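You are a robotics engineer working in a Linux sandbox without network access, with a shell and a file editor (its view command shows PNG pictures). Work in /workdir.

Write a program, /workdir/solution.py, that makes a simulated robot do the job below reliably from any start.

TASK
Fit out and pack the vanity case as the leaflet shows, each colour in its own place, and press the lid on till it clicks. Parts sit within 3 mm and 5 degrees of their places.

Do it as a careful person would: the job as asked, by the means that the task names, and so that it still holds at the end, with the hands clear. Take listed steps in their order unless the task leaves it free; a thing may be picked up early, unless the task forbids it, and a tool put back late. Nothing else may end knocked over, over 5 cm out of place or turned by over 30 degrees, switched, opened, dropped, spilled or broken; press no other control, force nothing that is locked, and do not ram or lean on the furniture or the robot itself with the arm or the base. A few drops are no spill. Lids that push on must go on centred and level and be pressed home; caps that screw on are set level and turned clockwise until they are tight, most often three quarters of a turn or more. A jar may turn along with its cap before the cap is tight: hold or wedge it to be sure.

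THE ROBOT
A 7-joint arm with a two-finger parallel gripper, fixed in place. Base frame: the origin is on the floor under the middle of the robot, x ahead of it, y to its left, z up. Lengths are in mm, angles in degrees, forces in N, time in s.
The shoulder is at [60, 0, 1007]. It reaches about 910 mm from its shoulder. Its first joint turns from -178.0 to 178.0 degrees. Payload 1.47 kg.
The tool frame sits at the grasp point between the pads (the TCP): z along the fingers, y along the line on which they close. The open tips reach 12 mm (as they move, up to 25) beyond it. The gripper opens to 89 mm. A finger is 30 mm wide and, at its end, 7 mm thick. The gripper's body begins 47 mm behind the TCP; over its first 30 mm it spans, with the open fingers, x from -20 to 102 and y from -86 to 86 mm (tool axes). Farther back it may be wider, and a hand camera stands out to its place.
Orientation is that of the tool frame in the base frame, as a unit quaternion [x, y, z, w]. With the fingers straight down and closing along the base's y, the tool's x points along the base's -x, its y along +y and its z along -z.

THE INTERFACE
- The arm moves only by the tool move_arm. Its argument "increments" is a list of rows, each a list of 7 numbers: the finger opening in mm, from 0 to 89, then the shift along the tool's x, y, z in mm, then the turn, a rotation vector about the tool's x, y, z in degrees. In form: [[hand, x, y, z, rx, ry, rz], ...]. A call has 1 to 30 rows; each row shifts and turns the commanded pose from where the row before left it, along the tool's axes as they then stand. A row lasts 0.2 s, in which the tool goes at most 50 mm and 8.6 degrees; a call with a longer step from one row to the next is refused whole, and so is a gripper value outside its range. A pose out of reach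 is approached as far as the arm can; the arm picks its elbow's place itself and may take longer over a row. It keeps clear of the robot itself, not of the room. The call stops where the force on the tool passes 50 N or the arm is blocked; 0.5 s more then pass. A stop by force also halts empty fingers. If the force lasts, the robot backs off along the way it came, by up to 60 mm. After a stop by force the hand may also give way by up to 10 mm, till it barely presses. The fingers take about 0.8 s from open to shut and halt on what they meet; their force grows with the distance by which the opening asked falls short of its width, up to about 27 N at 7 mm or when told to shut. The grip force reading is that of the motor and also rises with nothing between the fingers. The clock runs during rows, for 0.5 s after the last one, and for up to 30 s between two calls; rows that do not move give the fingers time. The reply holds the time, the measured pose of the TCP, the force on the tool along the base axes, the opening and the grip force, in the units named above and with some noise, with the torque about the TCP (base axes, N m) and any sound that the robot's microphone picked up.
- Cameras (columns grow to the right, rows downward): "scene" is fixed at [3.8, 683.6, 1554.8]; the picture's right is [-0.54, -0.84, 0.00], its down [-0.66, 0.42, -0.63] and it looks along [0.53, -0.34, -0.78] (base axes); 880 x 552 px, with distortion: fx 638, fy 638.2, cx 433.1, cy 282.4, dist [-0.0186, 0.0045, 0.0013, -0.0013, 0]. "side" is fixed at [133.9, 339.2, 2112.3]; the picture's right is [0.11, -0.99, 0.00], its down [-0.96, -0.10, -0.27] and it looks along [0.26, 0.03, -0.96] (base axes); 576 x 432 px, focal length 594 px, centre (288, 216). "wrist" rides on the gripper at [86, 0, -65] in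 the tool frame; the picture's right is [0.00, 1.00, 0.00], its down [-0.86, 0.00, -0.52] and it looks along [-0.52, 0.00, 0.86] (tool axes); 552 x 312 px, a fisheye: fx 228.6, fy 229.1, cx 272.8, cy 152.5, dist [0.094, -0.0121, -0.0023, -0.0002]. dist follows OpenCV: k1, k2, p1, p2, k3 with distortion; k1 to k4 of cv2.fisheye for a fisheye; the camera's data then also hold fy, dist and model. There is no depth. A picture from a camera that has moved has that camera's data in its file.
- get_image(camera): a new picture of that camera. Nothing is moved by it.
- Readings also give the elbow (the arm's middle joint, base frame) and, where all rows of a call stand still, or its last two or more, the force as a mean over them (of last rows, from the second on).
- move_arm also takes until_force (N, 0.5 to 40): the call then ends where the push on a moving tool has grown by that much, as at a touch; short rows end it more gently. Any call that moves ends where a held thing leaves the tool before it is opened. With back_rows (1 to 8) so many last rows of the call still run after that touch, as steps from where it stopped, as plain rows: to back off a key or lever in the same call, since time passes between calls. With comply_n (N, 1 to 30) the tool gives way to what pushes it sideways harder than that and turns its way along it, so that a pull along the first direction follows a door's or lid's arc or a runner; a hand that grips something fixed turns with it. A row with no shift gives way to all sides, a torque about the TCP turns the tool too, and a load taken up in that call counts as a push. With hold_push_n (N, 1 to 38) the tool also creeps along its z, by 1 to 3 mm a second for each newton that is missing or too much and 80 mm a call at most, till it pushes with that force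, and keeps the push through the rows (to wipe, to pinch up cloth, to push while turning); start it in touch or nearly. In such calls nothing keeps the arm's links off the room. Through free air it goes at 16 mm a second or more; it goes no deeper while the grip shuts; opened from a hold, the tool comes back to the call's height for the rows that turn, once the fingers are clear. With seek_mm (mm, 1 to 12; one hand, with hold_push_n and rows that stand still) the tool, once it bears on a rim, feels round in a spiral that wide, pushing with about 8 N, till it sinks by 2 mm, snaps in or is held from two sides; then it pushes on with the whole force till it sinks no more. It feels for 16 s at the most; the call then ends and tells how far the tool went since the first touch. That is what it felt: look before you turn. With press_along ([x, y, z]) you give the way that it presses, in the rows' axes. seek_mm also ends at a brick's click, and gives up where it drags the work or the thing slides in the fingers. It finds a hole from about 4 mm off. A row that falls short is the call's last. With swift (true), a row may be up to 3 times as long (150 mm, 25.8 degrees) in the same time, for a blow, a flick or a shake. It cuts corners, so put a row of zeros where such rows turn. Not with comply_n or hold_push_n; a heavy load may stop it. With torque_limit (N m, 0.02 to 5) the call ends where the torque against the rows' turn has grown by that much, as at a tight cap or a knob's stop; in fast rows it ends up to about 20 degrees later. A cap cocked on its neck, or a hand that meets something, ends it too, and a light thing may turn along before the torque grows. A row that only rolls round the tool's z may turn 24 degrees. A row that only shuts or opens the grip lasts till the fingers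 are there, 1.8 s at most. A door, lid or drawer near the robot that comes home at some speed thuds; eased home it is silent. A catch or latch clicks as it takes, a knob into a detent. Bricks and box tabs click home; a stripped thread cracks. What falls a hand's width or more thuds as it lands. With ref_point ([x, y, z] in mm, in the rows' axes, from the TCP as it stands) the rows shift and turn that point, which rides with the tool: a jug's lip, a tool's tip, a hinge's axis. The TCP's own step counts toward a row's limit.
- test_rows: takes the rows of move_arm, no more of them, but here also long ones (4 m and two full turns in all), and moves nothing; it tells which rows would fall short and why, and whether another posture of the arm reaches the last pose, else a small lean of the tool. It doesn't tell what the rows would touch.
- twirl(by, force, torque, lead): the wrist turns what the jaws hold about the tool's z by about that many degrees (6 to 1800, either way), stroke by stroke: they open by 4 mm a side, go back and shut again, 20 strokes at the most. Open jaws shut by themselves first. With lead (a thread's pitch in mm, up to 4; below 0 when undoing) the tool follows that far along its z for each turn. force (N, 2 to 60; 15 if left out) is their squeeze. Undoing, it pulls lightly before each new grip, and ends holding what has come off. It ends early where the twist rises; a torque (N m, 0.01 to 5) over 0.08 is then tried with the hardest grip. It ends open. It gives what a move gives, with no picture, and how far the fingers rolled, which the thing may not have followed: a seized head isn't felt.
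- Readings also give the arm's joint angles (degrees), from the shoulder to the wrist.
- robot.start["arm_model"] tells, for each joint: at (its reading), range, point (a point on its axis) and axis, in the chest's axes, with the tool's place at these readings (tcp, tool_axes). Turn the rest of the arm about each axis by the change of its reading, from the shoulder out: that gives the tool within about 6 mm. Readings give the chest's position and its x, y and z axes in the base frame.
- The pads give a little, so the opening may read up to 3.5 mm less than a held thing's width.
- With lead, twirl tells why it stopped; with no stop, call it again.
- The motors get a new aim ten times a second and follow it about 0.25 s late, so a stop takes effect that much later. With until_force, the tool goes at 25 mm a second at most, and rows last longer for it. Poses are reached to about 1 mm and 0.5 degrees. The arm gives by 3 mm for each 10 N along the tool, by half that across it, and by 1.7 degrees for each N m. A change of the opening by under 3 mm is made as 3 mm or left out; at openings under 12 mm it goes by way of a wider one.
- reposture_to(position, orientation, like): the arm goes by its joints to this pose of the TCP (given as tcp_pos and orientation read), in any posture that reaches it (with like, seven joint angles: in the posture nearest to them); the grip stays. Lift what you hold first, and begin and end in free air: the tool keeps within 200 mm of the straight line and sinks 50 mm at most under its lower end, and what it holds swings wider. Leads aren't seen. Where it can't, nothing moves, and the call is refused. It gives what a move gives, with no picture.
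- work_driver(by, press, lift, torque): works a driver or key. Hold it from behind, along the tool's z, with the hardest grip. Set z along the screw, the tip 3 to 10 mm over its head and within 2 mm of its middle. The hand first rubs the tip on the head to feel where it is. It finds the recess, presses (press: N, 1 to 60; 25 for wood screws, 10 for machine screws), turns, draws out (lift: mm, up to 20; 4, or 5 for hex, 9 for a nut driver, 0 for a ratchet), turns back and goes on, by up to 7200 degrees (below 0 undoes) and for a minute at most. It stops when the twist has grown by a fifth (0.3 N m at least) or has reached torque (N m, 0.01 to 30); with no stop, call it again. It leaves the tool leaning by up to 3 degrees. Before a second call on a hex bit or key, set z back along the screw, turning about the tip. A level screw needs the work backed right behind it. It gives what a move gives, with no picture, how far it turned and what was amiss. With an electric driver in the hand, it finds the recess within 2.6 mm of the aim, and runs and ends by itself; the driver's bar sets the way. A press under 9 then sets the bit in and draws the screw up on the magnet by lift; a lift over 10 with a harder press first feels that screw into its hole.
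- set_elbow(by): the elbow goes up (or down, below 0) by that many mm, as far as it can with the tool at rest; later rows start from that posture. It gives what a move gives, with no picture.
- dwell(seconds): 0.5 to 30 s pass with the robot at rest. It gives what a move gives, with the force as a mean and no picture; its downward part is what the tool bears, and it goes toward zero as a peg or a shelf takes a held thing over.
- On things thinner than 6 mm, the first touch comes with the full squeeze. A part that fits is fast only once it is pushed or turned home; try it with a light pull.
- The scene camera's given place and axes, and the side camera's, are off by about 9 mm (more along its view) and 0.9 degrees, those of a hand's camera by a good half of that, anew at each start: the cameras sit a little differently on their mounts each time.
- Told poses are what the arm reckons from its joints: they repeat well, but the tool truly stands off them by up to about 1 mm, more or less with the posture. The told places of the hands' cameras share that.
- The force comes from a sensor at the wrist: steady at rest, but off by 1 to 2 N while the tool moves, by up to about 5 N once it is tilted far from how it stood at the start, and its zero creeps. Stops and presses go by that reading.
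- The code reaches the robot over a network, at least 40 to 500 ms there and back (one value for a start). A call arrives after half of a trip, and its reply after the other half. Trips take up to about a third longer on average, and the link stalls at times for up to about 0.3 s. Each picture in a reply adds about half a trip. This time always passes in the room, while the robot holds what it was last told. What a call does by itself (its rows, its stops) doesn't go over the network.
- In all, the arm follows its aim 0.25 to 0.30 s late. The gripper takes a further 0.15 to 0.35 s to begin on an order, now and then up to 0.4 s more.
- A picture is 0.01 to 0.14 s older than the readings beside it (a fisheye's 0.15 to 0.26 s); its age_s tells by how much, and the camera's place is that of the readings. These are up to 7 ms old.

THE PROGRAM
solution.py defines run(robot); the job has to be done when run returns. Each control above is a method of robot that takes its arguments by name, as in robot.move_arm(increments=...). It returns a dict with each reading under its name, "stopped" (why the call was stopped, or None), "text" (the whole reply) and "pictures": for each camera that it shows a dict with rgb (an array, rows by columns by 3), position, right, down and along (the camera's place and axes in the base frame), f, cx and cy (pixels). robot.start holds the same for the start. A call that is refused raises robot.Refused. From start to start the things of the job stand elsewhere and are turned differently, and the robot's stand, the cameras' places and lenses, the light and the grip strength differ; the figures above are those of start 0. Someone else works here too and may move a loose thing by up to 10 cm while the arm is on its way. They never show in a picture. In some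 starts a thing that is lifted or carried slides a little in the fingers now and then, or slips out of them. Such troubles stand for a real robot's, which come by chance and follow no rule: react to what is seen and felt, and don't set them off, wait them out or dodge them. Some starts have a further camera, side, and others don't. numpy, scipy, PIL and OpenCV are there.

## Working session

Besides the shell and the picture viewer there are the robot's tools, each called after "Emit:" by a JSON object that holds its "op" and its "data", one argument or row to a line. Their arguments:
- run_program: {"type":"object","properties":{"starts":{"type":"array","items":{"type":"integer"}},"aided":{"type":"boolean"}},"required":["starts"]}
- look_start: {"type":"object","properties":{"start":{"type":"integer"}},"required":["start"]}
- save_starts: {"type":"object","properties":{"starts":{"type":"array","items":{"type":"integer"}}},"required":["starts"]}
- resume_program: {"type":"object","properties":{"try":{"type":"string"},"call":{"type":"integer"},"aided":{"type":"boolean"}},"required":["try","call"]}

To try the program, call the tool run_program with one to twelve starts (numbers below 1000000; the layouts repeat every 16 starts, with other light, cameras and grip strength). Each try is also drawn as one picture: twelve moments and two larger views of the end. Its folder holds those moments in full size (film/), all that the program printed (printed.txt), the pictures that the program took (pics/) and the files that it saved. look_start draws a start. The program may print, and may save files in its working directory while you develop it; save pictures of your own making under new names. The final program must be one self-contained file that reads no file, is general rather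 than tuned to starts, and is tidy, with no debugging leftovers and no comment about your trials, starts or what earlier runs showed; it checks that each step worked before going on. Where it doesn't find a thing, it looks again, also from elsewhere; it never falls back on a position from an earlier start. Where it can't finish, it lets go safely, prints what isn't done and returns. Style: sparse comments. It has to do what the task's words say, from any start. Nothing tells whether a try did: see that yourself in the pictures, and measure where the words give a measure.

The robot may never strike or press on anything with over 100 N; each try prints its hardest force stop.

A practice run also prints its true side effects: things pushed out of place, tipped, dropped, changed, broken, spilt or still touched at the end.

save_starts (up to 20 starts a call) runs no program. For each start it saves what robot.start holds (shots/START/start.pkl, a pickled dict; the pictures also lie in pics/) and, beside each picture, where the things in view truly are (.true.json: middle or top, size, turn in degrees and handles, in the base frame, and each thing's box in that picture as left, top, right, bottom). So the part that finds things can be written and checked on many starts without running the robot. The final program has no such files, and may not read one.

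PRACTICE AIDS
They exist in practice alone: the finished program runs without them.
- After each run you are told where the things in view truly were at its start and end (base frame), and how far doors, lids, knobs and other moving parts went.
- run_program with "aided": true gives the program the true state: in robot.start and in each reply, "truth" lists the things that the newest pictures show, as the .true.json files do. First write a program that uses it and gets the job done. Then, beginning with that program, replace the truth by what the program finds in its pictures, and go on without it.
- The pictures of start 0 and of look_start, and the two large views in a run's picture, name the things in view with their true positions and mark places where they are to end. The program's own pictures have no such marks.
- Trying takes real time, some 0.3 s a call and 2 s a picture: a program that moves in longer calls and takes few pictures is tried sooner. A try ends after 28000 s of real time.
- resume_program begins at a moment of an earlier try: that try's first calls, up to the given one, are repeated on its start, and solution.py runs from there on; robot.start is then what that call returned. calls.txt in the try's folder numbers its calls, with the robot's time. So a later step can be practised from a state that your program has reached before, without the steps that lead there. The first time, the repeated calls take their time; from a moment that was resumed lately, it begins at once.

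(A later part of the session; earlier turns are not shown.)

```bash
cd /workdir && cat src/f_pack.py
```

```text
# ---------------------------------------------------------------- the job

TOUCHED = "the force on the tool changed"
ATTEMPTS = 10


class Packer:
    def __init__(self, robot):
        self.arm = Arm(robot)
        self.scene = Scene(self.arm)
        self.held = self.grip = self.held_width = self.idle = None
        self.clicked = False
        self.placings, self.halts = collections.Counter(), collections.Counter()

    def work(self):
        scene = self.scene
        scene.find_case()
        scene.take_stock()
        for thing in scene.things:
            for _ in range(3):
                if thing.T is not None and self.precarious(thing):
                    self.attempt(self.secure, thing)
        attempts, audited = collections.Counter(), set()
        while thing := next((thing for thing in scene.things if not thing.done), None):
            if thing.kind in ("tray", "lid") and thing not in audited:
                audited.add(thing)
                self.attempt(self.audit_under, thing)
                continue
            attempts[thing] += 1
            if attempts[thing] > ATTEMPTS:
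                raise Trouble(f"the {thing.name} could not be put in its place")
            self.attempt(self.fit, thing)

    def attempt(self, step, thing):
        try:
            step(thing)
        except Cramped as trouble:
            print(f"{thing.name}: {trouble}")
            thing.lost = True
            if step == self.fit:
                self.attempt(self.make_room, thing)
        except (Trouble, self.arm.robot.Refused) as trouble:
            print(f"{thing.name}: {trouble}")
            self.recover(thing)

    def audit_under(self, cover):
        things = self.scene.things
        self.scene.audit(things[0 if cover.kind == "tray" else things.index(self.scene.tray) + 1:things.index(cover)])

    def precarious(self, thing):
        return thing.kind in ("lipstick", "compact") and angle_between(upmost(thing, thing.T)[:3, 2], Z) > 10 \
            and apply(inv(self.scene.bench), thing.centre())[1] < -210

    def secure(self, thing):
        """Moves a thing that teeters at the table's edge onto the board."""
        if thing.lost:
            self.scene.find(thing, thing.centre())
        if self.precarious(thing):
            self.move(thing, home=False)

    def make_room(self, thing):
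        """Moves a loose thing out of the way of another, or else draws that one into the open."""
        arm, scene, points = self.arm, self.scene, apply(thing.T, thing.corners)
        gaps = {other: other.solid.at(other.T).distances(points).min() + 25 * self.halts[other] for other in scene.things
                if other is not thing and other.T is not None and not other.done}
        near = sorted((other for other in gaps if gaps[other] < 70), key=gaps.get)
        blocking = [other for other in near if Planner(arm, thing, scene.world(thing, other)).least_pick_cost() < NEVER]
        drag = not blocking and Planner(arm, thing, scene.world(thing)).best_drag(scene.bench)
        if drag:
            self.drag(thing, *drag)
        elif near:
            self.attempt(self.shift_aside, (blocking + near)[0])

    def drag(self, thing, tool, shift):
        arm = self.arm
        self.scene.travel(tool, opening=0.0)
        arm.go(arm.within_reach(shifted(tool, 10 * Z)), step=15, turn=4)
        arm.move(shifted(tool, -4 * Z), step=1.5, ease=False, until_force=3)
        arm.move(shifted(arm.aim, 0 * Z), hold_push_n=4)
        arm.move(shifted(arm.aim, shift), step=3, hold_push_n=4, until_force=12)
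        note("dragged", (arm.T[:3, 3] - tool[:3, 3]) @ self.scene.bench[:3, :3], arm.force, arm.reply["stopped"])  #D
        thing.T = shifted(thing.T, (arm.T[:3, 3] - tool[:3, 3]) * [1, 1, 0])
        self.back_off()

    def shift_aside(self, thing):
        self.scene.find(thing, thing.centre())
        self.move(thing, home=False)

    def fit(self, thing):
        scene = self.scene
        if thing.lost:
            scene.find(thing, None if thing.T is None else thing.centre())
            if self.near_home(thing):
                scene.inspect(thing)
                thing.lost = False
        if not self.in_place(thing) and self.move(thing, home=True):
            self.placings[thing] += 1
            scene.inspect(thing)
        thing.done = self.in_place(thing)
        if thing.done:
            print(f"{thing.name}: in place")

    def in_place(self, thing):
        """The demands ease toward the task's limits as attempts go by."""
        distance, angle = self.scene.misplacement(thing)
        allowed = min(1.7 + 0.3 * self.placings[thing], 2.7) + 0.7 * thing.snug
        if thing.kind == "lid":
            return self.clicked and distance < 8
        return not thing.lost and distance < allowed and angle < 3.5

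    def near_home(self, thing):
        x, y, z = (thing.centre() - thing.centre(self.scene.home(thing))) @ self.scene.case.T[:3, :3]
        sideways, turn = (3, 6) if thing.snug else (11, 20)
        return np.hypot(x, y) < sideways and z < 12 and self.scene.misplacement(thing)[1] < turn

    def plan(self, thing, home):
        """A grip, a pick and a put that the arm can follow, and whether the put is the thing's place or only a halt."""
        arm, scene = self.arm, self.scene
        scene.unwind()
        planner = Planner(arm, thing, scene.world(thing))
        places = functools.cache(lambda kind: kind(scene.case.T if kind == planner.corner_halts else scene.bench))
        lying = thing.fallen()
        for _ in range(12):
            plan = None
            if home and self.near_home(thing):
                plan = planner.best_nudge(scene.nearest_home(thing))
            elif home and not (lying and thing.round):
                goals = equivalents(thing, scene.home(thing))
                plan = planner.best(goals, planner.least_put_cost(goals) + 3 + 3 * self.halts[thing])
            direct = plan is not None
            plan = plan or planner.best(places(planner.halts)) or (
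                planner.best(places(planner.lying_halts if thing.round else planner.corner_halts)) if lying else None)
            if plan is None:
                break
            way = []
            for stop in plan[1:]:
                above = scene.overhead(stop.tool)
                way += [(above, arm.twist(above)), stop.tool, above]
                if not arm.can_follow(way):
                    note("refused", stop is plan[1])  #D
                    planner.refused.append(stop.tool)
                    break
            else:
                return (*plan, direct)
        self.placings[thing] += 1
        self.halts[thing] += 1
        raise Cramped("there is no way to grip it")

    def move(self, thing, home):
        """Takes a thing to its place or to a halt on the board. True if it was put in its place."""
        scene = self.scene
        grip, pick, put, direct = self.plan(thing, home)
        nudge, before, lying = direct and self.near_home(thing), thing.T, thing.fallen()
        scene.travel(pick.tool, opening=pick.opening)
        if not nudge and not self.confirm(thing, pick):
            return False
        self.take(thing, grip, motion_between(thing, before, thing.T) @ pick.tool)
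        if nudge:
            self.lift(0 if thing.snug else 2)
        else:
            self.lift(self.depth(thing))
            self.carry(put, direct)
        self.put_down(put, direct)
        thing.lost = not direct
        self.halts[thing] += not direct and not lying
        return direct

    def confirm(self, thing, pick):
        """Looks from above the pick. False if the thing or its neighbours have moved, so that the plan is void."""
        scene, before = self.scene, thing.T
        view = scene.picture()
        if scene.recheck(thing, view, STILL_THERE):
            return not [other for other in scene.neighbours_moved(thing.centre(), view, thing) if self.has_moved(other)]
        scene.find(thing, thing.centre())
        if mismatch(thing, thing.T, before) > 3:
            print(f"{thing.name}: it has moved")
            return False
        scene.travel(pick.tool, opening=pick.opening)
        return True

    def has_moved(self, thing):
        before = thing.T
        try:
            self.scene.find(thing, thing.centre())
        except Trouble:
            return False
        note("refound", thing.name, mismatch(thing, before, thing.T))  #D
        return True

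    def take(self, thing, grip, tool):
        arm = self.arm
        passing = entry(thing, grip, tool, arm.opening)
        near = arm.within_reach(shifted(passing, 30 * way_out(tool)), slack=3)
        arm.go(arm.within_reach(shifted(near, 12 * Z), slack=3), step=20, turn=4)
        arm.go(near, passing, step=5, turn=2, ease=False, until_force=6)
        if not np.allclose(passing, tool):
            arm.go(tool, step=2, until_force=6)
        miss, opening = inv(tool) @ arm.T, arm.opening
        self.idle = arm.force, arm.moment
        arm.grip(0)
        note("take", thing.name, arm.width, miss[:3, 3], arm.force, np.array(arm.reply["joint angles"]).round())  #D
        grip.T = grip.T @ pose(miss[:3, 3] * [1, 0, 1], rot(rotvec(miss) * Y))
        self.held, self.grip, self.held_width = thing, grip, arm.width
        if not max(grip.width - 4, 1.2) < arm.width < grip.width + 3 or not self.check_take():
            self.held = None
            arm.grip(opening)
            raise Trouble("the fingers did not close on it as planned")

    def fit_in_hand(self, view, motions, give, axes):
        """Fits the held thing from several starts. The first one counts unless another does clearly better."""
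        thing, world = self.held, self.scene.world(self.held)
        pinch, expected = apply(self.arm.T, self.grip.pinch), self.arm.T @ inv(self.grip.T)
        fits = []
        for shift, turn in motions:
            fit = Fit(thing, shifted(turned(expected, turn, pinch), shift), [view], world, give, axes, about=pinch)
            fit.merit = fit.quality + appearance(thing).score(fit.T, [view]) / 2
            fit.slip = apply(fit.T @ inv(expected), pinch) - pinch, rotvec(fit.T @ inv(expected))
            fits.append(fit)
        best = max([fits[0]] + [fit for fit in fits if fit.merit > fits[0].merit + 0.15], key=lambda fit: fit.merit)
        note("in hand", fits[0].merit, best.merit, best.quality, best.count, best.slip[0] @ axes, best.slip[1] @ axes, self.arm.width,  #D
             truth_error(self.scene, thing, best.T))  #D
        return best

    def check_take(self):
        """Measures where the fingers have closed on the thing. False if it was moved at the last moment."""
        if self.held.kind == "divider":
            return True
        closing, up = self.arm.T[:3, 1], way_out(self.arm.T)
        across = np.cross(closing, up)
        fit = self.fit_in_hand(self.scene.picture(), [(step * across, 0 * Z) for step in (0, -7, 7, -14, 14, -22, 22)],
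                               (0.8, 0.1, 0.3, 0.1, 0.3, 0.1), np.column_stack([across, closing, up]))
        if fit.merit < GONE or np.linalg.norm(fit.slip[0]) > 5:
            return False
        if fit.quality > 0.35:
            self.grip.T = inv(fit.T) @ self.arm.T
        return True

    def check_hold(self, view):
        """Measures how the thing sits in the fingers, in case it has slid or swung on the way."""
        arm, thing = self.arm, self.held
        if arm.width < 0.6 * self.held_width:
            raise Trouble("it slipped out of the fingers")
        if thing.kind != "divider":
            motions = [(-drop * way_out(arm.T), swung * arm.T[:3, 1]) for drop in (0, 6, 12, 18) for swung in (0, -10, 10)]
            fit = self.fit_in_hand(view, motions, (1.0, 0.15, 2.5, 2.0 if thing.kind == "lid" else 0.3, 3.0, 0.2), arm.T[:3, :3])
            shift, swung = np.linalg.norm(fit.slip, axis=1)
            if fit.quality > 0.35 and (thing.kind in ("tray", "lid") or shift > 2.5 or swung > 4):
                self.grip.T = inv(fit.T) @ arm.T

    def depth(self, thing):
        """How far a thing has to rise straight before it may swing."""
        x, y, z = apply(inv(self.scene.case.T), thing.T[:3, 3])
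        return max(RIM + 5 - z, 22) if abs(x) < 110 and abs(y) < 75 else 22

    def lift(self, height):
        if height:
            self.arm.go(self.holding_at(self.arm.aim @ inv(self.grip.T), height), step=6, turn=2)

    def carry(self, put, home):
        """Brings the held thing over the put, with a look at it and at the case on the way."""
        scene, thing = self.scene, self.held
        goal = inv(scene.case.T) @ put.T
        aside = -50 * scene.case.T[:3, 1] * (home and thing.kind in ("tray", "lid"))
        scene.travel(shifted(put.tool, aside), (thing, apply(inv(self.grip.T), thing.corners)))
        view = scene.picture()
        self.check_hold(view)
        thing.T = self.arm.T @ inv(self.grip.T)
        if home:
            scene.refit_case([view], play=0.5)
            put.T = scene.case.T @ goal
        scene.travel(put.T @ self.grip.T, (thing, apply(inv(self.grip.T), thing.corners)))
        self.idle = self.arm.force, self.arm.moment

    def put_down(self, put, home):
        arm, thing = self.arm, self.held
        if not home:
            self.set_down(put.T)
        elif thing.kind == "divider":
            self.slot_in(put.T)
        elif thing.kind == "lid":
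            arm.heard = ""
            self.press_home(self.nest(put.T))
        elif thing.snug:
            self.nest(put.T)
        else:
            self.set_down(put.T)
        high = self.height_over(put.T) > 3
        arm.grip(put.opening)
        if high and thing.kind == "divider" and not home:
            self.feel(put.T, 0, 2, 4)
            arm.grip(0)
            arm.grip(put.opening)
        self.held, thing.T = None, put.T
        self.back_off()
        self.clicked |= home and thing.kind == "lid" and "snap" in arm.heard

    def back_off(self):
        arm = self.arm
        arm.move(arm.within_reach(shifted(arm.aim, 32 * way_out(arm.T)), slack=2), step=8, turn=2)

    def holding_at(self, T, rise=0.0):
        """The tool's pose that holds the thing some way above T."""
        T = shifted(T, rise * self.scene.case.T[:3, 2])
        return self.arm.within_reach(T @ self.grip.T, about=T[:3, 3], slack=2)

    def height_over(self, T):
        return (self.arm.T @ inv(self.grip.T))[2, 3] - T[2, 3]

    def feel(self, T, rise, step, force):
        """Lowers the thing to some way above T. True if it touched first."""
        stopped = self.arm.move(self.holding_at(T, rise), step=step, turn=2, ease=False, until_force=force)
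        note("feel", rise, bool(stopped), self.height_over(T), self.arm.force @ self.scene.bench[:3, :3], self.arm.moment @ self.scene.bench[:3, :3])  #D
        if stopped and TOUCHED not in stopped:
            raise Trouble(f"the arm stopped: {stopped}")
        return bool(stopped)

    def eased(self, T):
        """T, shifted so that the held thing bears less on what it touches sideways."""
        push = (self.arm.force - self.idle[0]) * [1, 1, 0]
        return shifted(T, unit(push) * min(0.2 * np.linalg.norm(push), 2) * (np.linalg.norm(push) > 1.8))

    def set_down(self, T):
        self.held.T = T
        self.arm.go(self.holding_at(T, min(self.depth(self.held) + 10, self.height_over(T))), step=15, turn=4)
        if self.height_over(T) < 6 or not self.feel(T, 4, 4, 4):
            self.feel(T, -1, 0.8, 3)
        elif self.height_over(T) > 30:
            raise Trouble("it met something on its way down")

    def slot_in(self, T):
        """Passes a divider through the rim askew, where it has room at both ends, then squares it over its grooves."""
        arm, rim = self.arm, RIM - self.held.place[2, 3]
        askew = -16 * np.sign(arm.present_twist()) * Z
        if self.height_over(T) > rim:
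            self.sound_ends(T, rim)
            arm.go(self.holding_at(turned(T, askew, T[:3, 3]), rim + 8), turn=4)
            if self.feel(turned(T, askew, T[:3, 3]), rim - 8, 3, 5):
                raise Trouble("it met the rim")
            arm.go(self.holding_at(T, rim - 8), turn=2.5)
        for _ in range(4):
            T = self.eased(T)
            if self.height_over(T) < 6 or not self.feel(T, 4, 3, 8):
                self.feel(self.eased(T), -0.5, 1, 5)
                return
        if self.height_over(T) > 25:
            T = self.eased(T)
            arm.go(self.holding_at(T, rim - 8), step=3)
            arm.go(self.holding_at(turned(T, askew, T[:3, 3]), rim - 8), turn=2.5)
            raise Trouble("it missed its grooves")

    def sound_ends(self, T, rim):
        """The camera sees a held divider edge on, so each end is brought close over the rim to feel if it hangs low."""
        for end in (-1, 1):
            over = shifted(T, 10 * end * T[:3, 0])
            self.arm.go(self.holding_at(over, rim + 25), step=15)
            if self.feel(over, rim + 3, 2.5, 3) or np.linalg.norm(self.arm.moment - self.idle[1]) > 0.2:
                raise Trouble("it has slid in the fingers")

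    def nest(self, T):
        """Lowers a thing into or over a close fit, feeling round for the way in where it lands on an edge."""
        arm, entered = self.arm, 5.5 if self.held.kind == "lid" else 3
        for x, y in ((0, 0), (0, 1.2), (0, -1.2), (1.2, 0), (-1.2, 0)):
            aim = shifted(T, self.scene.case.T[:3, :3] @ (x, y, 0))
            arm.go(self.holding_at(aim, min(14, self.height_over(T) + 6 * bool(x or y))), step=10, turn=3)
            for _ in range(2):
                if not self.feel(aim, -1, 1, 5) or self.height_over(T) < entered:
                    return aim
                aim = self.eased(aim)
            arm.seek(8, 3)
            note("sought", self.height_over(T), (inv(T) @ arm.T @ inv(self.grip.T))[:3, 3])  #D
            if self.height_over(T) < entered:
                return shifted(T, ((arm.T @ inv(self.grip.T))[:3, 3] - T[:3, 3]) * [1, 1, 0])
        raise Trouble("it would not go in")

    def press_home(self, T):
        arm = self.arm
        for depth in (3, 6, 9, 12):
            T = self.eased(T)
            arm.go(self.holding_at(T, -depth), step=1.5, ease=False)
            arm.wait()
            note("press", depth, self.height_over(T), arm.force, arm.heard)  #D
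            if "snap" in arm.heard or arm.force[2] > 30:
                break
        arm.go(self.holding_at(T, 0), step=2)

    def recover(self, thing):
        """Frees the hand after a failed step and marks the thing to be looked for."""
        arm = self.arm
        arm.wait()
        thing.lost = True
        if self.held and arm.width > 0.6 * self.held_width:
            try:
                self.put_aside()
                return
            except Trouble as trouble:
                print(f"{thing.name}: {trouble}")
        if self.held:
            thing.T = arm.T @ inv(self.grip.T)
            self.held = None
            arm.grip(max(arm.width + 8, 14))
        self.back_off()

    def put_aside(self):
        arm, scene, thing, grip = self.arm, self.scene, self.held, self.grip
        thing.T = arm.T @ inv(grip.T)
        self.lift(self.depth(thing))
        planner = Planner(arm, thing, scene.world(thing))
        put = planner.best_stop(grip, planner.stops(grip, planner.halts(scene.bench)), False)
        if put is None:
            raise Trouble("there is no room to set it down")
        self.carry(put, False)
        self.put_down(put, False)

    def withdraw(self):
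        arm = self.arm
        above = self.scene.overhead(arm.T)
        arm.move(above, step=20)
        arm.move(arm.within_reach(shifted(above, 60 * Z - 80 * unit((above[:3, 3] - arm.shoulder) * [1, 1, 0]))))


def run(robot):
    packer = Packer(robot)
    try:
        packer.work()
    except (Trouble, robot.Refused) as trouble:
        print(f"Stopped: {trouble}")
    except Exception:  #D
        import traceback; print(traceback.format_exc())  #D
    packer.withdraw()
    left = [thing.name for thing in packer.scene.things if not thing.done]
    print(f"Not done: {', '.join(left)}" if left else "The case is packed and its lid has clicked home.")
    dump(packer)  #D
```

```bash
cd /workdir && cat src/e_scene.py; cat dev/tail.py dev/hook_drop.py
```

```text
# ---------------------------------------------------------------- keeping track of things

FOUND, STILL_THERE, SEATED, GONE = 0.85, 0.7, 0.6, 0.4
SURVEY = [(330, -70), (220, -200), (110, -70), (0, -200), (-110, -70), (-220, -200), (-330, -70)]
SECOND_SURVEY = [(-420, -200), (-330, 20), (-280, -140), (-120, -230), (0, 0), (120, -230), (280, -140), (330, 20), (400, -200)]


class Scene:
    def __init__(self, arm):
        self.arm = arm
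        self.case = Thing("case", "case", case_solid(), ["pink"], None)
        self.things = list(leaflet_steps())
        self.tray = next(thing for thing in self.things if thing.kind == "tray")
        self.bench = self.fixtures = self.cast = None
        self.error = np.zeros(6)

    def world(self, *without):
        return union([self.fixtures] + [thing.solid.at(thing.T) for thing in [self.case, *self.things]
                                        if thing.T is not None and thing not in without])

    def overhead(self, T, load=None):
        """T, raised till the hand and the points that it carries pass over everything."""
        points = np.vstack([group[::5] for group, _ in hand_points(60)] + ([] if load is None else [load[1]]))
        level = WORK_HEIGHTS[1] + 120 if self.case.T is None else (20 if load is None else 30) + max(
            apply(thing.T, thing.corners)[:, 2].max() for thing in [self.case, *self.things]
            if thing.T is not None and (load is None or thing is not load[0]))
        for _ in range(2):
            T = self.arm.within_reach(shifted(T, max(level - apply(T, points)[:, 2].min(), 0) * Z))
        return T

    def unwind(self):
        arm = self.arm
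        if arm.contorted():
            note("contorted", np.array(arm.reply["joint angles"]))  #D
            arm.move(arm.within_reach(shifted(self.overhead(arm.aim), 80 * Z)), step=25, turn=4)
            arm.straighten(WORK_HEIGHTS[1] + 280)

    def travel(self, goal, load=None, opening=None):
        """Goes up, and across to above the goal."""
        arm = self.arm
        if load is None:
            self.unwind()
        start, end = self.overhead(arm.aim, load), self.overhead(goal, load)
        speed = dict(step=40, turn=8) if load is None else dict(step=22, turn=5.5)
        if start[2, 3] > arm.aim[2, 3] + 3:
            arm.go(start, step=speed["step"] * 0.6, turn=4)
        if opening is not None:
            arm.opening = opening
        arm.go((end, arm.twist(end)), **speed)

    def picture(self):
        view = View(self.arm.robot.get_image(camera="wrist")["pictures"]["wrist"], self.arm.T, self.arm.width)
        view.mount(self.error)
        view.balance(self.cast)
        keep(self, view)  #D
        return view

    def look_from(self, eye, heading, pitch, roll=0.0):
        R = downward(heading, pitch, roll)
        try:
            self.travel(pose(eye - R @ CAMERA[:3, 3], R), opening=0.0)
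        except Trouble as trouble:
            if "out of reach" not in str(trouble):
                raise
        return self.picture()

    def survey(self, spots, height=290):
        return [self.look_from(apply(self.bench, (x, y, height)), bearing(self.bench[:3, 1]), 31) for x, y in spots]

    def close_views(self, point, offsets=((-50, 30), (50, -20)), height=180):
        heading = bearing(self.bench[:3, 1])
        return [self.look_from(point + self.bench[:3, :3] @ (x, y, height), heading, 25, -x / 5) for x, y in offsets]

    def find_case(self):
        """Finds the case, and from it the hand camera's true mounting and colour cast."""
        arm, case = self.arm, self.case
        views = [View(picture, *((arm.T, arm.width) if camera == "wrist" else ()))
                 for camera, picture in arm.robot.start["pictures"].items()]
        spots = [T[:3, 3] for _, T in guess_case(case, views) if np.linalg.norm(T[:2, 3] - arm.shoulder[:2]) < 850][:3]
        spots += [arm.shoulder * [1, 1, 0] + rot(Z * a) @ (600, 0, np.mean(WORK_HEIGHTS)) for a in (35, 65, 0, -35, -65)]
        for spot in spots:
            case.T = None
            heading = arm.outward(spot)
            view = self.look_from(spot + rot(Z * heading) @ (-50, 0, 330), heading, 25)
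            for score, T in guess_case(case, [view])[:1]:
                note("case guess", score)  #D
                if score > 0.8 and self.measure_case(T, view):
                    return
        raise Trouble("the case was not found")

    def measure_case(self, T, view):
        case = self.case
        case.T = T if T[:3, 1] @ (T[:3, 3] - self.arm.shoulder) > 0 else T @ pose(R=rot(Z * 180))
        views = [view] + [self.look_from(apply(case.T, eye), bearing(case.T[:3, 0]) + heading, pitch, roll)
                          for eye, heading, pitch, roll in (((-60, -70, 260), 180, 20, -15), ((0, 20, 230), 90, 10, 0),
                                                            ((60, -70, 260), 0, 20, 15))]
        error, quality = calibrate(case, views, bench_solid().at(case.T), np.zeros(6), (10, 8, 6, 4, 2.5, 1.5, 1, 1))
        note("calibrated", error, quality, case.T[:3, 3])  #D
        if quality > 0.5:
            self.error, self.bench, self.fixtures, self.first_views = error, case.T, bench_solid().at(case.T), views
        return quality > 0.5

    def take_stock(self):
        views = self.first_views + self.survey(SURVEY)
        self.error, _ = calibrate(self.case, views, self.fixtures, self.error, (2.5, 1.5, 1, 1))
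        self.bench, self.fixtures = self.case.T, bench_solid().at(self.case.T)
        self.cast = np.median([view.cast for view in views], axis=0)
        for view in views:
            view.balance(self.cast)
        order = ["divider", "pot", "bottle", "lid", "tray", "compact", "orange", "black", "silver"]
        wanted = sorted(self.things, key=lambda thing: next(k for k, word in enumerate(order) if word in thing.name))
        wanted = [thing for thing in wanted if not self.locate(thing, views)]
        if wanted:
            views += self.survey(SECOND_SURVEY, 230)
            for thing in wanted:
                self.locate(thing, views, effort=2)
        self.tell_black_from_silver(views)

    def tell_black_from_silver(self, views):
        pair = [thing for thing in self.things if thing.name.split()[0] in ("black", "silver") and thing.T is not None]
        tops = [apply(upmost(thing, thing.T), [(x, 0, 20) for x in (-28, -15, 10, 28)]) for thing in pair]
        light = [np.median([sample(view.tones, view.project(top))[:, 0] for view in best_views(views, top[2], 4)] or [0]) for top in tops]
        note("silver, black", np.array(light))  #D
        if len(pair) == 2 and light[0] < light[1] - 0.1:
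            pair[0].T, pair[1].T = pair[1].T, pair[0].T

    def locate(self, thing, views, effort=1):
        """Searches the views for a thing. True if it was found."""
        search = Search(thing, views, self.world(thing), self.bench)
        starts = [] if thing.T is None else [thing.T]
        if thing.kind == "divider":
            x, y, _ = HOLDERS[thing.name.split()[0]]
            starts.append(self.bench @ pose((x, y, 0)))
        fits = [search.rate(T, best_views(views, thing.centre(T), 4), give=(5, 5, 2, 2, 2, 5)) for T in starts]
        if not any(fit.merit > (STILL_THERE if thing.kind == "divider" else 1.1) for fit in fits):
            fits += search.run(effort)
        best = max(fits, key=lambda fit: fit.merit, default=None)
        note("locate", thing.name, np.array([fit.merit for fit in fits[:3]]), best and truth_error(self, thing, best.T))  #D
        thing.lost = best is None or best.merit < (STILL_THERE if thing.kind == "divider" else FOUND)
        if not thing.lost:
            thing.T = best.T
        return not thing.lost

    def find(self, thing, near=None):
        """Looks for a thing about a point, then all over the bench."""
        views = []
        if near is not None:
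            near = np.append(near[:2], self.bench[2, 3] + 30)
            for offsets, height in ((((-50, 30), (50, -20)), 180), (((90, 50), (0, -80), (-90, -30)), 220)):
                views += self.close_views(near, offsets, height)
                if self.locate(thing, views, effort=2):
                    return
        for spots, height in ((SURVEY, 290), (SECOND_SURVEY, 230)):
            views += self.survey(spots, height)
            if self.locate(thing, views, effort=3):
                return
        raise Trouble(f"the {thing.name} was not found")

    def recheck(self, thing, view, least):
        """False if the view shows that the thing has left its place. Refines that place otherwise."""
        fit = Search(thing, [view], self.world(thing), self.bench).rate(thing.T, [view], give=(3, 3, 0.2, 0.2, 0.2, 4))
        shift = mismatch(thing, fit.T, thing.T)
        if least > GONE or fit.merit < 0.6:  #D
            note("recheck", thing.name, fit.merit, fit.quality, fit.count, shift, truth_error(self, thing, fit.T))  #D
        if least > GONE and fit.merit > least and shift < 4:
            thing.T = fit.T
            return True
        return least <= GONE and (fit.count < 25 or fit.merit > least)

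    def neighbours_moved(self, point, view, busy):
        """Marks as lost what no longer stands near a point. True if there is any such thing."""
        moved = [thing for thing in self.things
                 if thing is not busy and thing.T is not None and not thing.done and not thing.lost
                 and np.linalg.norm(thing.centre() - point) < 150 + thing.size.max() / 2
                 and self.in_plain_sight(thing, view, busy) and not self.recheck(thing, view, GONE)]
        for thing in moved:
            thing.lost = True
        return moved

    def in_plain_sight(self, thing, view, busy):
        points = apply(thing.T, thing.corners[::max(1, len(thing.corners) // 30)])
        depth = self.world(thing).cast(view.eye, unit(points - view.eye))[0]
        seen = (depth > np.linalg.norm(points - view.eye, axis=1) - 3) & (sample(view.open(), view.project(points), nearest=True) > 0)
        return seen.mean() > 0.8

    def refit_case(self, views, play=2.0):
        """Follows the case and all that it holds, by the tray once that is in, and lines the views up with it."""
        guide = self.tray if self.tray.done else self.case
        world = self.world(guide)
        fits = [Fit(guide, guide.T, [view], world, give=(play, play, 1, 0.08, 0.08, play / 3)) for view in views]
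        good = [(view, fit) for view, fit in zip(views, fits) if fit.quality > 0.5 and fit.count > 30]
        if good:
            local = [inv(guide.T) @ fit.T for _, fit in good]
            T = guide.T @ pose(np.mean([A[:3, 3] for A in local], 0) * [1, 1, 0], rot(np.mean([rotvec(A) for A in local], 0) * Z))
        else:
            fit = Fit(guide, guide.T, views, world, reaches=(12, 10, 8, 6, 4, 2.5, 1.5, 1, 1))
            T = fit.T if fit.quality > 0.6 and fit.count > 120 else guide.T
            note("case loose", fit.quality, fit.count)  #D
        motion = T @ inv(guide.T)
        for thing in [self.case, *(thing for thing in self.things if thing.done)]:
            thing.T = motion @ thing.T
        for view, fit in good:
            view.move(T @ inv(fit.T))
        note("case", min(f.quality for f in fits), min(f.count for f in fits), (inv(self.bench) @ self.case.T)[:3, 3], rotvec(inv(self.bench) @ self.case.T)[2])  #D

    def home(self, thing):
        """A thing's place, which follows the tray's play for what lies on it, and half of that for the lid."""
        T = self.case.T
        if self.tray.done and thing is not self.tray:
            play = inv(T) @ self.tray.T @ inv(self.tray.place)
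            share = 0.5 if thing.kind == "lid" else 1.0
            T = T @ pose(share * play[:3, 3] * [1, 1, 0], rot(share * rotvec(play) * Z))
        return T @ thing.place

    def nearest_home(self, thing):
        """Of the poses that count as a thing's place, the one that it is closest to."""
        return min((T for T, cost in equivalents(thing, self.home(thing)) if not cost),
                   key=lambda T: mismatch(thing, T, upmost(thing, thing.T), whole=True))

    def misplacement(self, thing):
        """How far a thing is from its place, in mm and in degrees."""
        T, place = upmost(thing, thing.T), self.nearest_home(thing)
        angle = angle_between(T[:3, 2], place[:3, 2]) if thing.round else np.linalg.norm(rotvec(T @ inv(place)))
        return np.linalg.norm(thing.centre(T) - thing.centre(place)), angle

    def fit_at_home(self, thing, views):
        """The fit of a thing that rests in or near its place."""
        world, start = self.world(thing), self.nearest_home(thing)
        give = {"divider": (1, 3, 3, 0.1, 2, 2), "tray": (3, 3, 3, 1.5, 1.5, 2), "lid": (3, 3, 3, 1.5, 1.5, 2),
                "compact": (3, 3, 2, 3, 3, 1)}.get(thing.kind, (5, 5, 0.2, 0.1, 0.1, 5))
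        steps = [(0, 0, 0)] + ([] if thing.snug else [(4, 0, 0), (-4, 0, 0), (0, 4, 0), (0, -4, 0)])
        first, *others = (Fit(thing, start @ pose(step), views, world, give, axes=start[:3, :3]) for step in steps)
        return max([first] + [fit for fit in others if fit.quality > first.quality + 0.05], key=lambda fit: fit.quality)

    def inspect(self, thing):
        """Measures where a thing that was just put into the case has come to lie."""
        views = self.close_views(thing.centre())
        self.refit_case(views)
        fit = self.fit_at_home(thing, views)
        looks = appearance(thing).score(fit.T, views)
        thing.T, thing.lost = fit.T, fit.quality + looks / 2 < SEATED
        note("inspect", thing.name, fit.quality, fit.quality + looks / 2, fit.count,  #D
             (inv(self.home(thing)) @ fit.T)[:3, 3], np.array(self.misplacement(thing)), truth_error(self, thing, fit.T))  #D

    def audit(self, things):
        """Looks once more at things that are about to be covered, and marks any that has left its place."""
        views = self.close_views(apply(self.case.T, (0, 0, RIM)), ((-60, 25), (0, -30), (60, 25)), 150)
        self.refit_case(views)
        for thing in things:
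            fit = self.fit_at_home(thing, best_views(views, thing.centre(), 2))
            merit = fit.quality + appearance(thing).score(fit.T, best_views(views, thing.centre(), 2)) / 2
            note("audit", thing.name, merit, mismatch(thing, fit.T, thing.T), (inv(self.home(thing)) @ fit.T)[:3, 3])  #D
            if merit < SEATED or mismatch(thing, fit.T, thing.T) > 2.5:
                thing.done = False
                self.inspect(thing)


import pickle, time, inspect as _inspect
LOG, NOTES, ARM = [], [], []
np.set_printoptions(suppress=True, linewidth=200, precision=2)
def note(*a):
    f = lambda x: f"{x:.2f}" if isinstance(x, (float, np.floating)) else "(" + " ".join(map(f, x)) + ")" if isinstance(x, tuple) else str(x)
    clock = ARM[0].reply.get("clock", 0) if ARM else 0
    NOTES.append(f"{clock:6.1f} p{len(LOG) - 1:<3} " + " ".join(map(f, a)))
def truth_of(th, truth):
    w = th.name.split()
    key = {'bottle': w[0] + ' mini', 'pot': w[0] + ' travel', 'lipstick': w[0] + ' square', 'tray': 'tray', 'compact': 'compact', 'lid': 'case lid', 'divider': ' '.join(w[-2:]), 'case': 'xx'}[th.kind]
    c = [t for t in truth if key in t['name']]
    if th.T is not None: c.sort(key=lambda t: np.linalg.norm(th.centre() - t['centre']))
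    return c[0] if c else None
def truth_error(scene, th, T):
    truth = TRUTH[0]
    if not truth: return ""
    old, th.T = th.T, T
    t = truth_of(th, truth); th.T = old
    if not t: return "unseen"
    return f"err {((th.centre(T) - t['centre']) @ scene.bench[:3, :3]).round(1)} yaw {wrap(bearing(T[:3, 0]) - t['yaw']):.0f} tilt {t.get('tilt', 0)}"
TRUTH, LAST = [None], [None]
def keep(scene, view):
    LOG.append(dict(pic=LAST[0], T=scene.arm.T, width=scene.arm.width, truth=TRUTH[0], clock=scene.arm.reply.get('clock'), error=scene.error, cast=scene.cast,
                    bench=scene.bench, case=scene.case.T, things=[(t.T, t.done) for t in scene.things], tag=[f.function for f in _inspect.stack(0)[2:5]]))
def dump(packer):
    for l in LOG: l['pic'] = dict(l['pic'], rgb=cv2.imencode('.png', np.asarray(l['pic']['rgb']))[1])
    pickle.dump(LOG, open('log.pkl', 'wb'))
    open('notes.txt', 'w').write("\n".join(NOTES) + f"\ncpu {time.process_time():.0f}\n")
class Spy:
    def __init__(self, robot): self.r = robot
    def __getattr__(self, k): return getattr(self.r, k)
    def get_image(self, **k):
        q = self.r.get_image(**k); LAST[0] = q['pictures'][k['camera']]; TRUTH[0] = q.get('truth'); return q
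    def move_arm(self, **k):
        q = self.r.move_arm(**k)
        if q.get('heard') or (q['stopped'] and 'changed' not in q['stopped']) or 'out of reach' in q['text']: note('REPLY', q['stopped'], q.get('heard'), q['grip_width'], np.array(q['tcp_pos']), 'out of reach' in q['text'])
        return q
_run, _init, _print = run, Arm.__init__, print
def print(*a):
    note('PRINT', *a)
    if 'in place' not in a[0]: _print(*a)
def _spy_init(self, robot): _init(self, robot); ARM[:] = [self]
Arm.__init__ = _spy_init
def run(robot): _run(Spy(robot))
_carry, _work, DROPPED = Packer.carry, Packer.work, set()
def _dropping(self, put, home):
    thing, arm = self.held, self.arm
    if thing.kind in DROP and home and thing not in DROPPED:
        DROPPED.add(thing)
        rnd = np.random.default_rng(int(abs(arm.T[0, 3]) * 1e3))
        load = (thing, apply(inv(self.grip.T), thing.corners))
        a, b = self.scene.overhead(arm.aim, load), self.scene.overhead(put.tool, load)
        poses = arm.path(a, arm.present_twist(), b, arm.twist(b), 5, 2, False)
        f = rnd.uniform(*SHARE)
        arm.go(a, poses[int(f * (len(poses) - 1))], step=22, turn=5.5)
        note("TESTDROP", thing.name, f)
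        arm.grip(arm.width + 12); arm.grip(0)
        raise Trouble("test drop")
    _carry(self, put, home)
Packer.carry = _dropping
_audit_under = Packer.audit_under
_fit = Packer.fit
def _fit_only(self, thing):
    if thing.kind in SKIP: thing.done = True; thing.skipped = True; return
    if thing.kind == STOP: raise KeyboardInterrupt
    _fit(self, thing)
Packer.fit = _fit_only
def _work_only(self):
    try: _work(self)
    except KeyboardInterrupt: pass
Packer.work = _work_only
```

```bash
cd /workdir && cat runs/016_start66/notes.txt | cut -c1-220 | sed -n 1,140p
```

```text
   7.7 p0   case guess 1.62
  21.7 p3   calibrated [-3.59  3.01 -7.78  0.5   0.29  0.43] 0.81 [667.76 243.36 757.88]
  43.8 p10  locate long divider [1.4] err [-0.  -1.6  0.2] yaw -0 tilt 0
  43.8 p10  locate left short divider [1.31] err [-0.4 -2.1  0.2] yaw -0 tilt 0
  43.8 p10  locate right short divider [1.39] err [-0.1 -1.6  0.3] yaw -0 tilt 0
  43.8 p10  locate green pot [1.08 0.5  0.23] err [-0.8 -0.3  0.3] yaw 35 tilt 0
  43.8 p10  locate blue pot [1.29 0.79 0.16] err [-0.3 -1.4  0.2] yaw -94 tilt 0
  43.8 p10  locate yellow pot [1.2  0.49 0.17] err [-0.4 -1.6  0.4] yaw 27 tilt 0
  43.8 p10  locate red bottle [1.34 0.5  0.34] err [ 0.4 -1.1  0.1] yaw 25 tilt 0
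  43.8 p10  locate purple bottle [1.25 1.25 1.24] err [ 0.3 -1.   0.3] yaw -9 tilt 0
  43.8 p10  locate teal bottle [1.19 0.23] err [-0.8 -1.8 -0.1] yaw -179 tilt 0
  43.8 p10  locate lid [1.32 1.3  1.3 ] err [-0.4 -1.7 -0.6] yaw 180 tilt 0
  43.8 p10  locate tray [1.37 0.22 0.21] err [ 0.9 -1.7 -0.1] yaw -0 tilt 0
  43.8 p10  locate compact [1.63 0.34 0.28] err [-0.2 -1.8 -0.7] yaw -145 tilt 0
  43.8 p10  locate orange lipstick [ 1.23  1.21 -1.48] err [-0.5 -1.6  0.6] yaw 1 tilt 0
  43.8 p10  locate black lipstick [1.2  1.19 0.64] err [-0.5 -1.9  0.2] yaw 1 tilt 0
  43.8 p10  locate silver lipstick [1.01 0.28 0.23] err [-0.5 -1.9  0.9] yaw -1 tilt 90
  43.8 p10  silver, black [ 0.37 -0.83]
  43.8 p10  plan 2.40 (2.40 0.00 0.00 21 14)
  69.2 p11  recheck long divider 1.69 0.83 91 0.32 err [ 0.2 -1.4  0.2] yaw -0 tilt 0
  75.8 p11  take long divider 3.20 [0.24 0.72 0.29] [0.6 0.3 0.5] [ 23.  26.  -6. 110.   4.  44.  59.]
  81.0 p11  TESTDROP long divider 0.04
  81.0 p11  REPLY None thud 14.70 [586.2 161.6 912.3] False
  83.7 p11  PRINT long divider: test drop
  95.7 p13  locate long divider [-3.27  1.53] err [-1.9 -1.8 -6.6] yaw -0 tilt 0
  95.7 p13  plan 1.43 (1.00 0.43 0.00 15 14)
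 101.0 p14  recheck long divider 1.68 0.77 91 0.23 err [-1.9 -2.  -6.5] yaw -0 tilt 0
 107.4 p14  take long divider 2.90 [-0.27  0.34  0.14] [-0.2 -0.1  0.3] [ 24.  26.  -7. 109.   4.  45.  60.]
 115.5 p15  case 0.81 190 [-0.12  0.2   0.  ] -0.02
 121.7 p15  feel 68.00 False 68.33 [ 0.   -0.14  0.1 ] [0.03 0.   0.  ]
 126.6 p15  feel 68.00 False 68.63 [ 0.07 -0.21  0.3 ] [0.04 0.02 0.  ]
 131.4 p15  feel 57.00 False 57.33 [ 0.   -0.28  0.1 ] [ 0.05  0.02 -0.01]
 139.4 p15  feel 4 False 3.63 [ 0.   -0.28  0.1 ] [0.05 0.01 0.  ]
 141.4 p15  feel -0.50 False -1.17 [ 0.   -0.28  0.2 ] [0.06 0.01 0.  ]
 154.2 p17  case 0.73 217 [ 0.54 -0.9   0.  ] -0.05
 154.2 p17  inspect long divider 0.73 1.52 226 [ 0.17 -0.01 -0.05] [0.15 0.08] err [-0.6 -1.5 -0.2] yaw -0 tilt 0
 154.2 p17  PRINT long divider: in place
 154.2 p17  plan 0.79 (0.55 0.04 0.21 21 14)
 159.4 p18  recheck left short divider 1.79 0.85 96 0.12 err [-0.4 -2.   0.2] yaw -0 tilt 0
 166.3 p18  take left short divider 3.20 [-0.07  0.25  0.36] [1.  1.4 0.3] [ 25.  16.   0. 128.  -0.  37.  71.]
 172.4 p18  TESTDROP left short divider 0.16
 175.2 p18  PRINT left short divider: test drop
 188.2 p20  locate left short divider [-3.53  0.39  1.96] err [-0.3 -1.8 -0.5] yaw 0 tilt 91
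 188.2 p20  plan inf None
 188.2 p20  plan inf None
 188.2 p20  plan 13.06 (3.96 1.40 7.70 58 49)
 204.3 p21  recheck left short divider 1.89 0.87 101 0.53 err [-0.3 -2.2 -0.5] yaw 0 tilt 91
 212.1 p21  take left short divider 0.00 [0.06 0.03 0.04] [-0.1  2.6  4.5] [ 18.  20.  17. 126. -30.  35.  89.]
 214.4 p21  PRINT left short divider: the fingers did not close on it as planned
 226.8 p23  locate left short divider [1.97 0.31] err [ 0.3 -1.8 -0.6] yaw 0 tilt 92
 226.8 p23  plan inf None
 226.8 p23  plan inf None
 226.8 p23  plan 14.85 (5.46 1.53 7.87 58 49)
 240.5 p24  recheck left short divider 1.91 0.86 118 0.35 err [ 0.1 -1.8 -0.6] yaw 0 tilt 92
 247.7 p24  take left short divider 0.00 [ 0.15 -0.53 -0.96] [-0.7  2.4  4. ] [  9.  20.  27. 128. -46.  36. 100.]
 249.9 p24  PRINT left short divider: the fingers did not close on it as planned
 262.3 p26  locate left short divider [1.96 0.55] err [-0.5 -2.  -0.6] yaw -1 tilt 92
 262.3 p26  plan inf None
 262.3 p26  plan inf None
 262.3 p26  plan 15.00 (5.46 1.68 7.87 58 49)
 276.1 p27  recheck left short divider 1.88 0.84 120 0.14 err [-0.6 -2.1 -0.6] yaw -1 tilt 92
 282.5 p27  PRINT left short divider: the arm stopped: stopped in row 11: the force on the tool changed by as much as was asked; the commanded pose now lies on the row's line, as far along as the tool got
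 295.0 p29  locate left short divider [1.97 0.54] err [-0.7 -1.9 -0.8] yaw -1 tilt 92
 295.0 p29  plan inf None
 295.0 p29  plan inf None
 295.0 p29  plan 15.01 (5.46 1.68 7.87 58 49)
 308.5 p30  recheck left short divider 1.90 0.85 120 0.25 err [-0.8 -2.1 -0.8] yaw -1 tilt 92
 314.8 p30  PRINT left short divider: the arm stopped: stopped in row 11: the force on the tool changed by as much as was asked; the commanded pose now lies on the row's line, as far along as the tool got
 327.3 p32  locate left short divider [1.98 0.54] err [-0.7 -1.8 -0.7] yaw -1 tilt 92
 327.3 p32  plan inf None
 327.3 p32  plan inf None
 327.3 p32  plan 14.93 (5.46 1.60 7.87 58 49)
 339.6 p33  recheck left short divider 1.89 0.85 120 0.24 err [-0.5 -1.8 -0.7] yaw -0 tilt 92
 345.9 p33  PRINT left short divider: the arm stopped: stopped in row 11: the force on the tool changed by as much as was asked; the commanded pose now lies on the row's line, as far along as the tool got
 349.5 p33  contorted [-93.7 -19.9 129.2 131.5  -3.6  30.2  68. ]
 356.6 p33  straightened [ 28.3  -5.1   2.2 100.8   0.2  84.5   0.1]
 362.1 p35  locate left short divider [1.97 0.55] err [-0.5 -1.9 -0.5] yaw -1 tilt 92
 362.1 p35  plan inf None
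 362.1 p35  plan inf None
 362.1 p35  plan 14.92 (5.46 1.59 7.87 58 49)
 374.6 p36  recheck left short divider 1.89 0.86 120 0.18 err [-0.6 -1.9 -0.5] yaw -0 tilt 92
 381.8 p36  take left short divider 0.00 [ 0.81 -0.71 -1.24] [-1.7  1.5  4.5] [ 34.  17.   1. 130. -35.  30.  92.]
 384.5 p36  PRINT left short divider: the fingers did not close on it as planned
 396.9 p38  locate left short divider [1.98 0.55] err [ 0.1 -1.8 -0.7] yaw 0 tilt 92
 396.9 p38  plan inf None
 396.9 p38  plan inf None
 396.9 p38  plan inf None
 396.9 p38  PRINT left short divider: there is no way to grip it
 396.9 p38  drag 5.22 [-35.   0.   0.]
 428.7 p38  dragged [-33.92   0.55  -3.06] [ 0.7 -1.3  3.9] None
 438.9 p40  locate left short divider [0.23 0.49 1.99] err [-0.2 -2.1 -0.3] yaw -180 tilt 92
 438.9 p40  plan inf None
 438.9 p40  plan inf None
 438.9 p40  plan 14.71 (5.46 1.38 7.87 58 49)
 456.5 p41  recheck left short divider 1.94 0.86 120 0.30 err [-0.3 -2.2 -0.3] yaw -180 tilt 92
 463.9 p41  take left short divider 0.00 [ 1.24  0.   -1.05] [-0.3  1.   4. ] [ 15.  19.  20. 129. -43.  35.  98.]
 465.9 p41  PRINT left short divider: the fingers did not close on it as planned
 478.4 p43  locate left short divider [2.   0.54] err [-0.6 -1.3 -0.3] yaw 180 tilt 92
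 478.4 p43  plan inf None
 478.4 p43  plan inf None
 478.4 p43  plan 15.35 (5.46 2.02 7.87 58 49)
 494.1 p44  recheck left short divider 1.94 0.85 120 0.61 err [-0.2 -1.5 -0.3] yaw -180 tilt 92
 501.3 p44  take left short divider 0.00 [ 0.73 -0.65 -1.84] [-0.6  2.   4.1] [  7.  20.  28. 128. -48.  37. 102.]
 503.6 p44  PRINT left short divider: the fingers did not close on it as planned
 507.1 p44  PRINT Stopped: the left short divider could not be put in its place
 511.6 p44  PRINT Not done: left short divider, right short divider, red bottle, purple bottle, teal bottle, green pot, blue pot, yellow pot, tray, silver lipstick, orange lipstick, black lipstick, compact, lid
cpu 129
```

```bash
cd /workdir && cat dev/lib.py dev/show.py dev/t22.py dev/t23.py dev/ed.py; ls runs/016_start66 runs/016_start66/film | head -40
```

```text
import pickle, glob, time, sys
src=''.join(open(f).read() for f in sorted(glob.glob('/workdir/src/*.py'))+['/workdir/dev/tail.py'])
import os
if open('/workdir/dev/sol.py').read()!=src: open('/workdir/dev/sol.py.%d'%os.getpid(),'w').write(src); os.replace('/workdir/dev/sol.py.%d'%os.getpid(),'/workdir/dev/sol.py')
sys.path.insert(0,'/workdir/dev')
from sol import *
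import sol
print=sol._print
np.set_printoptions(suppress=True,linewidth=200,precision=2)
def load(d):
    log=pickle.load(open(glob.glob(f'/workdir/runs/{d}/log.pkl')[0],'rb'))
    V=[]
    for l in log:
        if l.get('cam')=='wrist':
            if 'T' not in l: l['T']=pose(l['r']['tcp_pos'],Rotation.from_quat(l['r']['orientation']).as_matrix()); l['width']=l['r']['grip_width']
            v=View(l['pic'],l['T'],l['width']); v.tag=l.get('tag'); v.truth=l['truth']; V.append(v)
    return log,V
def tile(ims,cols):
    ims=list(ims); h=max(i.shape[0] for i in ims); w=max(i.shape[1] for i in ims)
    ims=[np.pad(i,((0,h-i.shape[0]),(0,w-i.shape[1]),(0,0))) for i in ims]
    while len(ims)%cols: ims.append(ims[0]*0)
    return np.vstack([np.hstack(ims[i:i+cols]) for i in range(0,len(ims),cols)])
def save(im,f='/workdir/v/a.png'): cv2.imwrite(f,im[...,::-1])
def draw(e,T,size=300,gain=1.5,text=''):
    v=e.view; uv=v.project(apply(T,e.points)); c=(uv.min(0)+uv.max(0))/2; r=max((uv.max(0)-uv.min(0)).max()/2+8,20); k=size/2/r
    M=np.array([[k,0,size/2-k*c[0]],[0,k,size/2-k*c[1]]])
    im=np.clip(cv2.warpAffine(v.rgb*(0.6+0.4*v.open()[...,None]).astype(np.float32),M,(size,size),flags=cv2.INTER_CUBIC)*gain,0,255).astype(np.uint8)
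    for p,s in zip(uv,e.support):
        q=M@[*p,1]; cv2.circle(im,(int(q[0]*16),int(q[1]*16)),20,(0,255,0) if s>.5 else (255,0,255),-1,cv2.LINE_AA,4)
    cv2.putText(im,text,(3,14),0,0.45,(255,255,0))
    return im
def truth_of0(th,truth):
    w=th.name.split()
    key={'bottle':w[0]+' mini','pot':w[0]+' travel','lipstick':w[0]+' square','tray':'tray','compact':'compact','lid':'case lid','divider':' '.join(w[-2:]),'case':'xx'}[th.kind]
    c=[t for t in truth if key in t['name']]
    if 'short' in key and len(c)==2: c.sort(key=lambda t:t['centre'][0]-t['centre'][1]); c=[c[w[0]=='right']]
    return c[0] if c else None
def true_pose(th,t):
    R=rot(Z*t['yaw'])
    return pose(np.array(t['centre'])-R@th.middle,R)
def new_case(T):
    c=Thing('case','case',case_solid(),'pink',np.eye(4)); c.T=T; return c
def prepared(d):
    log,V=load(d); C=log[0]['C']; case=new_case(C)
    import os
    f=f'/workdir/runs/{d}/cal.pkl'
    if os.path.exists(f): e,case.T=pickle.load(open(f,'rb'))
    else:
        e,q=calibrate(case,V[:10],bench_solid().at(C),np.zeros(6),(10,8,6,4,2.5,1.5,1,1)); pickle.dump((e,case.T),open(f,'wb'))
    for v in V: v.mount(e)
    return log,V,case
RUNS=[d.split('/')[-1] for d in sorted(glob.glob('/workdir/runs/009*'))]
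def nearest(V,c,n=4):
    ok=[v for v in V if sample(v.open(),v.project(c[None]),True)[0]]
    return sorted(ok,key=lambda v:np.linalg.norm(v.eye-c))[:n]
def true_world(log,V,case):
    things=list(leaflet_steps()); tr={}
    for th in things:
        t=truth_of0(th,log[0]['truth']); th.t=t; th.T=true_pose(th,t)
        if th.kind=='divider' : pass
    return things
def others(things,case,th):
    return union([bench_solid().at(case.T),case.solid.at(case.T)]+[t.solid.at(t.T) for t in things if t is not th and t.T is not None])
def rlog(d):
    L=pickle.load(open(glob.glob(f'/workdir/runs/{d}*/log.pkl')[0],'rb'))
    return L
def rview(L,i):
    l=L[i]; v=View(dict(l['pic'],rgb=cv2.imdecode(l['pic']['rgb'],-1)),l['T'],l['width']); v.mount(L[-1]['error']); v.balance(L[-1]['cast']); return v
def rscene(L,i):
    S=Scene(None); l=L[i]; S.case.T=l['case']; S.bench=L[-1]['bench']; S.fixtures=bench_solid().at(S.bench); S.error=L[-1]['error']; S.cast=L[-1]['cast']
    for t,(T,d) in zip(S.things,l['things']): t.T,t.done,t.lost=T,d,T is None
    TRUTH[0]=l['truth']
    return S
def named(S,n): return [t for t in S.things if n in t.name][0]
from lib import *
L=rlog(sys.argv[1]); ims=[]
crop=[int(x) for x in sys.argv[3].split(',')] if len(sys.argv)>3 else [0,0,552,312,1,3]
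for i in map(int,sys.argv[2].split(',')):
    im=cv2.imdecode(L[i]['pic']['rgb'],-1)[crop[1]:crop[3],crop[0]:crop[2]]
    im=cv2.resize(np.clip(im*1.25,0,255).astype(np.uint8),None,fx=crop[4],fy=crop[4],interpolation=cv2.INTER_CUBIC); cv2.putText(im,str(i),(3,14),0,0.5,(255,255,0)); ims.append(im)
save(tile(ims,crop[5]))
from lib import *
from p1 import layout,R
def packer_at(d,i=-1):
    L=rlog(d); st,tr,C=layout(int(d.split('start')[1])%16); r=R(); r.start=st; P=Packer(r); S=rscene(L,i); S.arm=P.arm; P.scene=S
    return L,P,S
def steps(P,S,th):
    for n in range(3):
        t=time.time()
        try: g,a,b,direct=P.plan(th,True)
        except Trouble as e: print('  ',th.name,e); break
        d=lambda s:f'cost {s.cost:.1f} open {s.opening} lean {angle_between(s.tool[:3,2],-Z):.0f} tw {P.arm.twist(s.tool):.0f} sl {P.arm.slack(s.tool):.0f}'
        print('  ',th.name[:12],g.width,round(g.cost,1),'|',d(a),'|',d(b),'home' if direct else apply(inv(S.bench),th.centre(b.T)).round(),f'{time.time()-t:.1f}s')
        th.T=b.T
        if direct: break
if __name__=='__main__':
  for d in ('015_start48','015_start54'):
    L,P,S=packer_at(d); th=named(S,'right'); V=[rview(L,i) for i in (len(L)-1,len(L)-2)]
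    s=Search(th,V,S.world(th),S.bench); f=s.run(2)[0]; th.T=f.T
    print(f.merit,(inv(S.bench)@f.T)[:3,2],s.notch_darkness(f.T,V),s.notch_darkness(f.T@turned(np.eye(4),180*X,th.middle),V))
    steps(P,S,th)
  L,P,S=packer_at('015_start56'); steps(P,S,named(S,'lid'))
  L,P,S=packer_at('015_start51',87); steps(P,S,named(S,'compact'))
from lib import *
from p2 import scene_of
from t22 import *
def chain(P,S,th):
    res=''
    for n in range(5):
        try: g,a,b,direct=P.plan(th,True)
        except Trouble as e:
            d=Planner(P.arm,th,S.world(th)).best_drag(S.bench)
            if not d: return res+'X'
            th.T=shifted(th.T,d[1]); res+=f'd{(d[1]@S.bench[:3,:3])[:2].round()}'; continue
        th.T=b.T; res+=('H' if direct else 'u' if th.tilt()<45 else 'l')+f'({g.cost:.0f},{a.cost:.0f},{b.cost:.0f})'
        if direct: break
    return res
for d in ('015_start48','015_start54'):
    L,P,S=packer_at(d); th=named(S,'right'); V=[rview(L,i) for i in (len(L)-1,len(L)-2)]
    th.T=Search(th,V,S.world(th),S.bench).run(2)[0].T; t=time.time(); print(d,chain(P,S,th),time.time()-t)
for i in (0,2,6,15):
    for k,x in ((0,0),(1,-70),(2,70)):
        P,S=scene_of(i); th=S.things[k]; t0=time.time()
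        for t in S.things[:k]: t.T,t.done=S.home(t),True
        th.T=S.bench@pose((x,-135,11.5),rot(X*-90))
        print(i,k,chain(P,S,th),round(time.time()-t0),flush=True)
def edit(p,*pairs):
    p='/workdir/src/'+p; s=open(p).read()
    for a,b in zip(pairs[::2],pairs[1::2]):
        assert s.count(a)==1,(p,a,s.count(a))
        s=s.replace(a,b)
    open(p,'w').write(s)
def between(p,a,b,new):
    p='/workdir/src/'+p; s=open(p).read(); i=s.index(a); j=s.index(b,i) if b else len(s); open(p,'w').write(s[:i]+new+s[j:])
runs/016_start66:
calls.txt
film
film.png
log.pkl
notes.txt
pics
printed.txt
solution.py

runs/016_start66/film:
00_0s.png
01_27s.png
02_44s.png
03_84s.png
04_107s.png
05_139s.png
06_165s.png
07_212s.png
08_272s.png
09_342s.png
10_417s.png
11_512s.png
```

```bash
cd /workdir && python3 dev/show.py 016_start66 19,20,21,22,24,41 0,0,552,312,1,3
```

```text
(no output)
```

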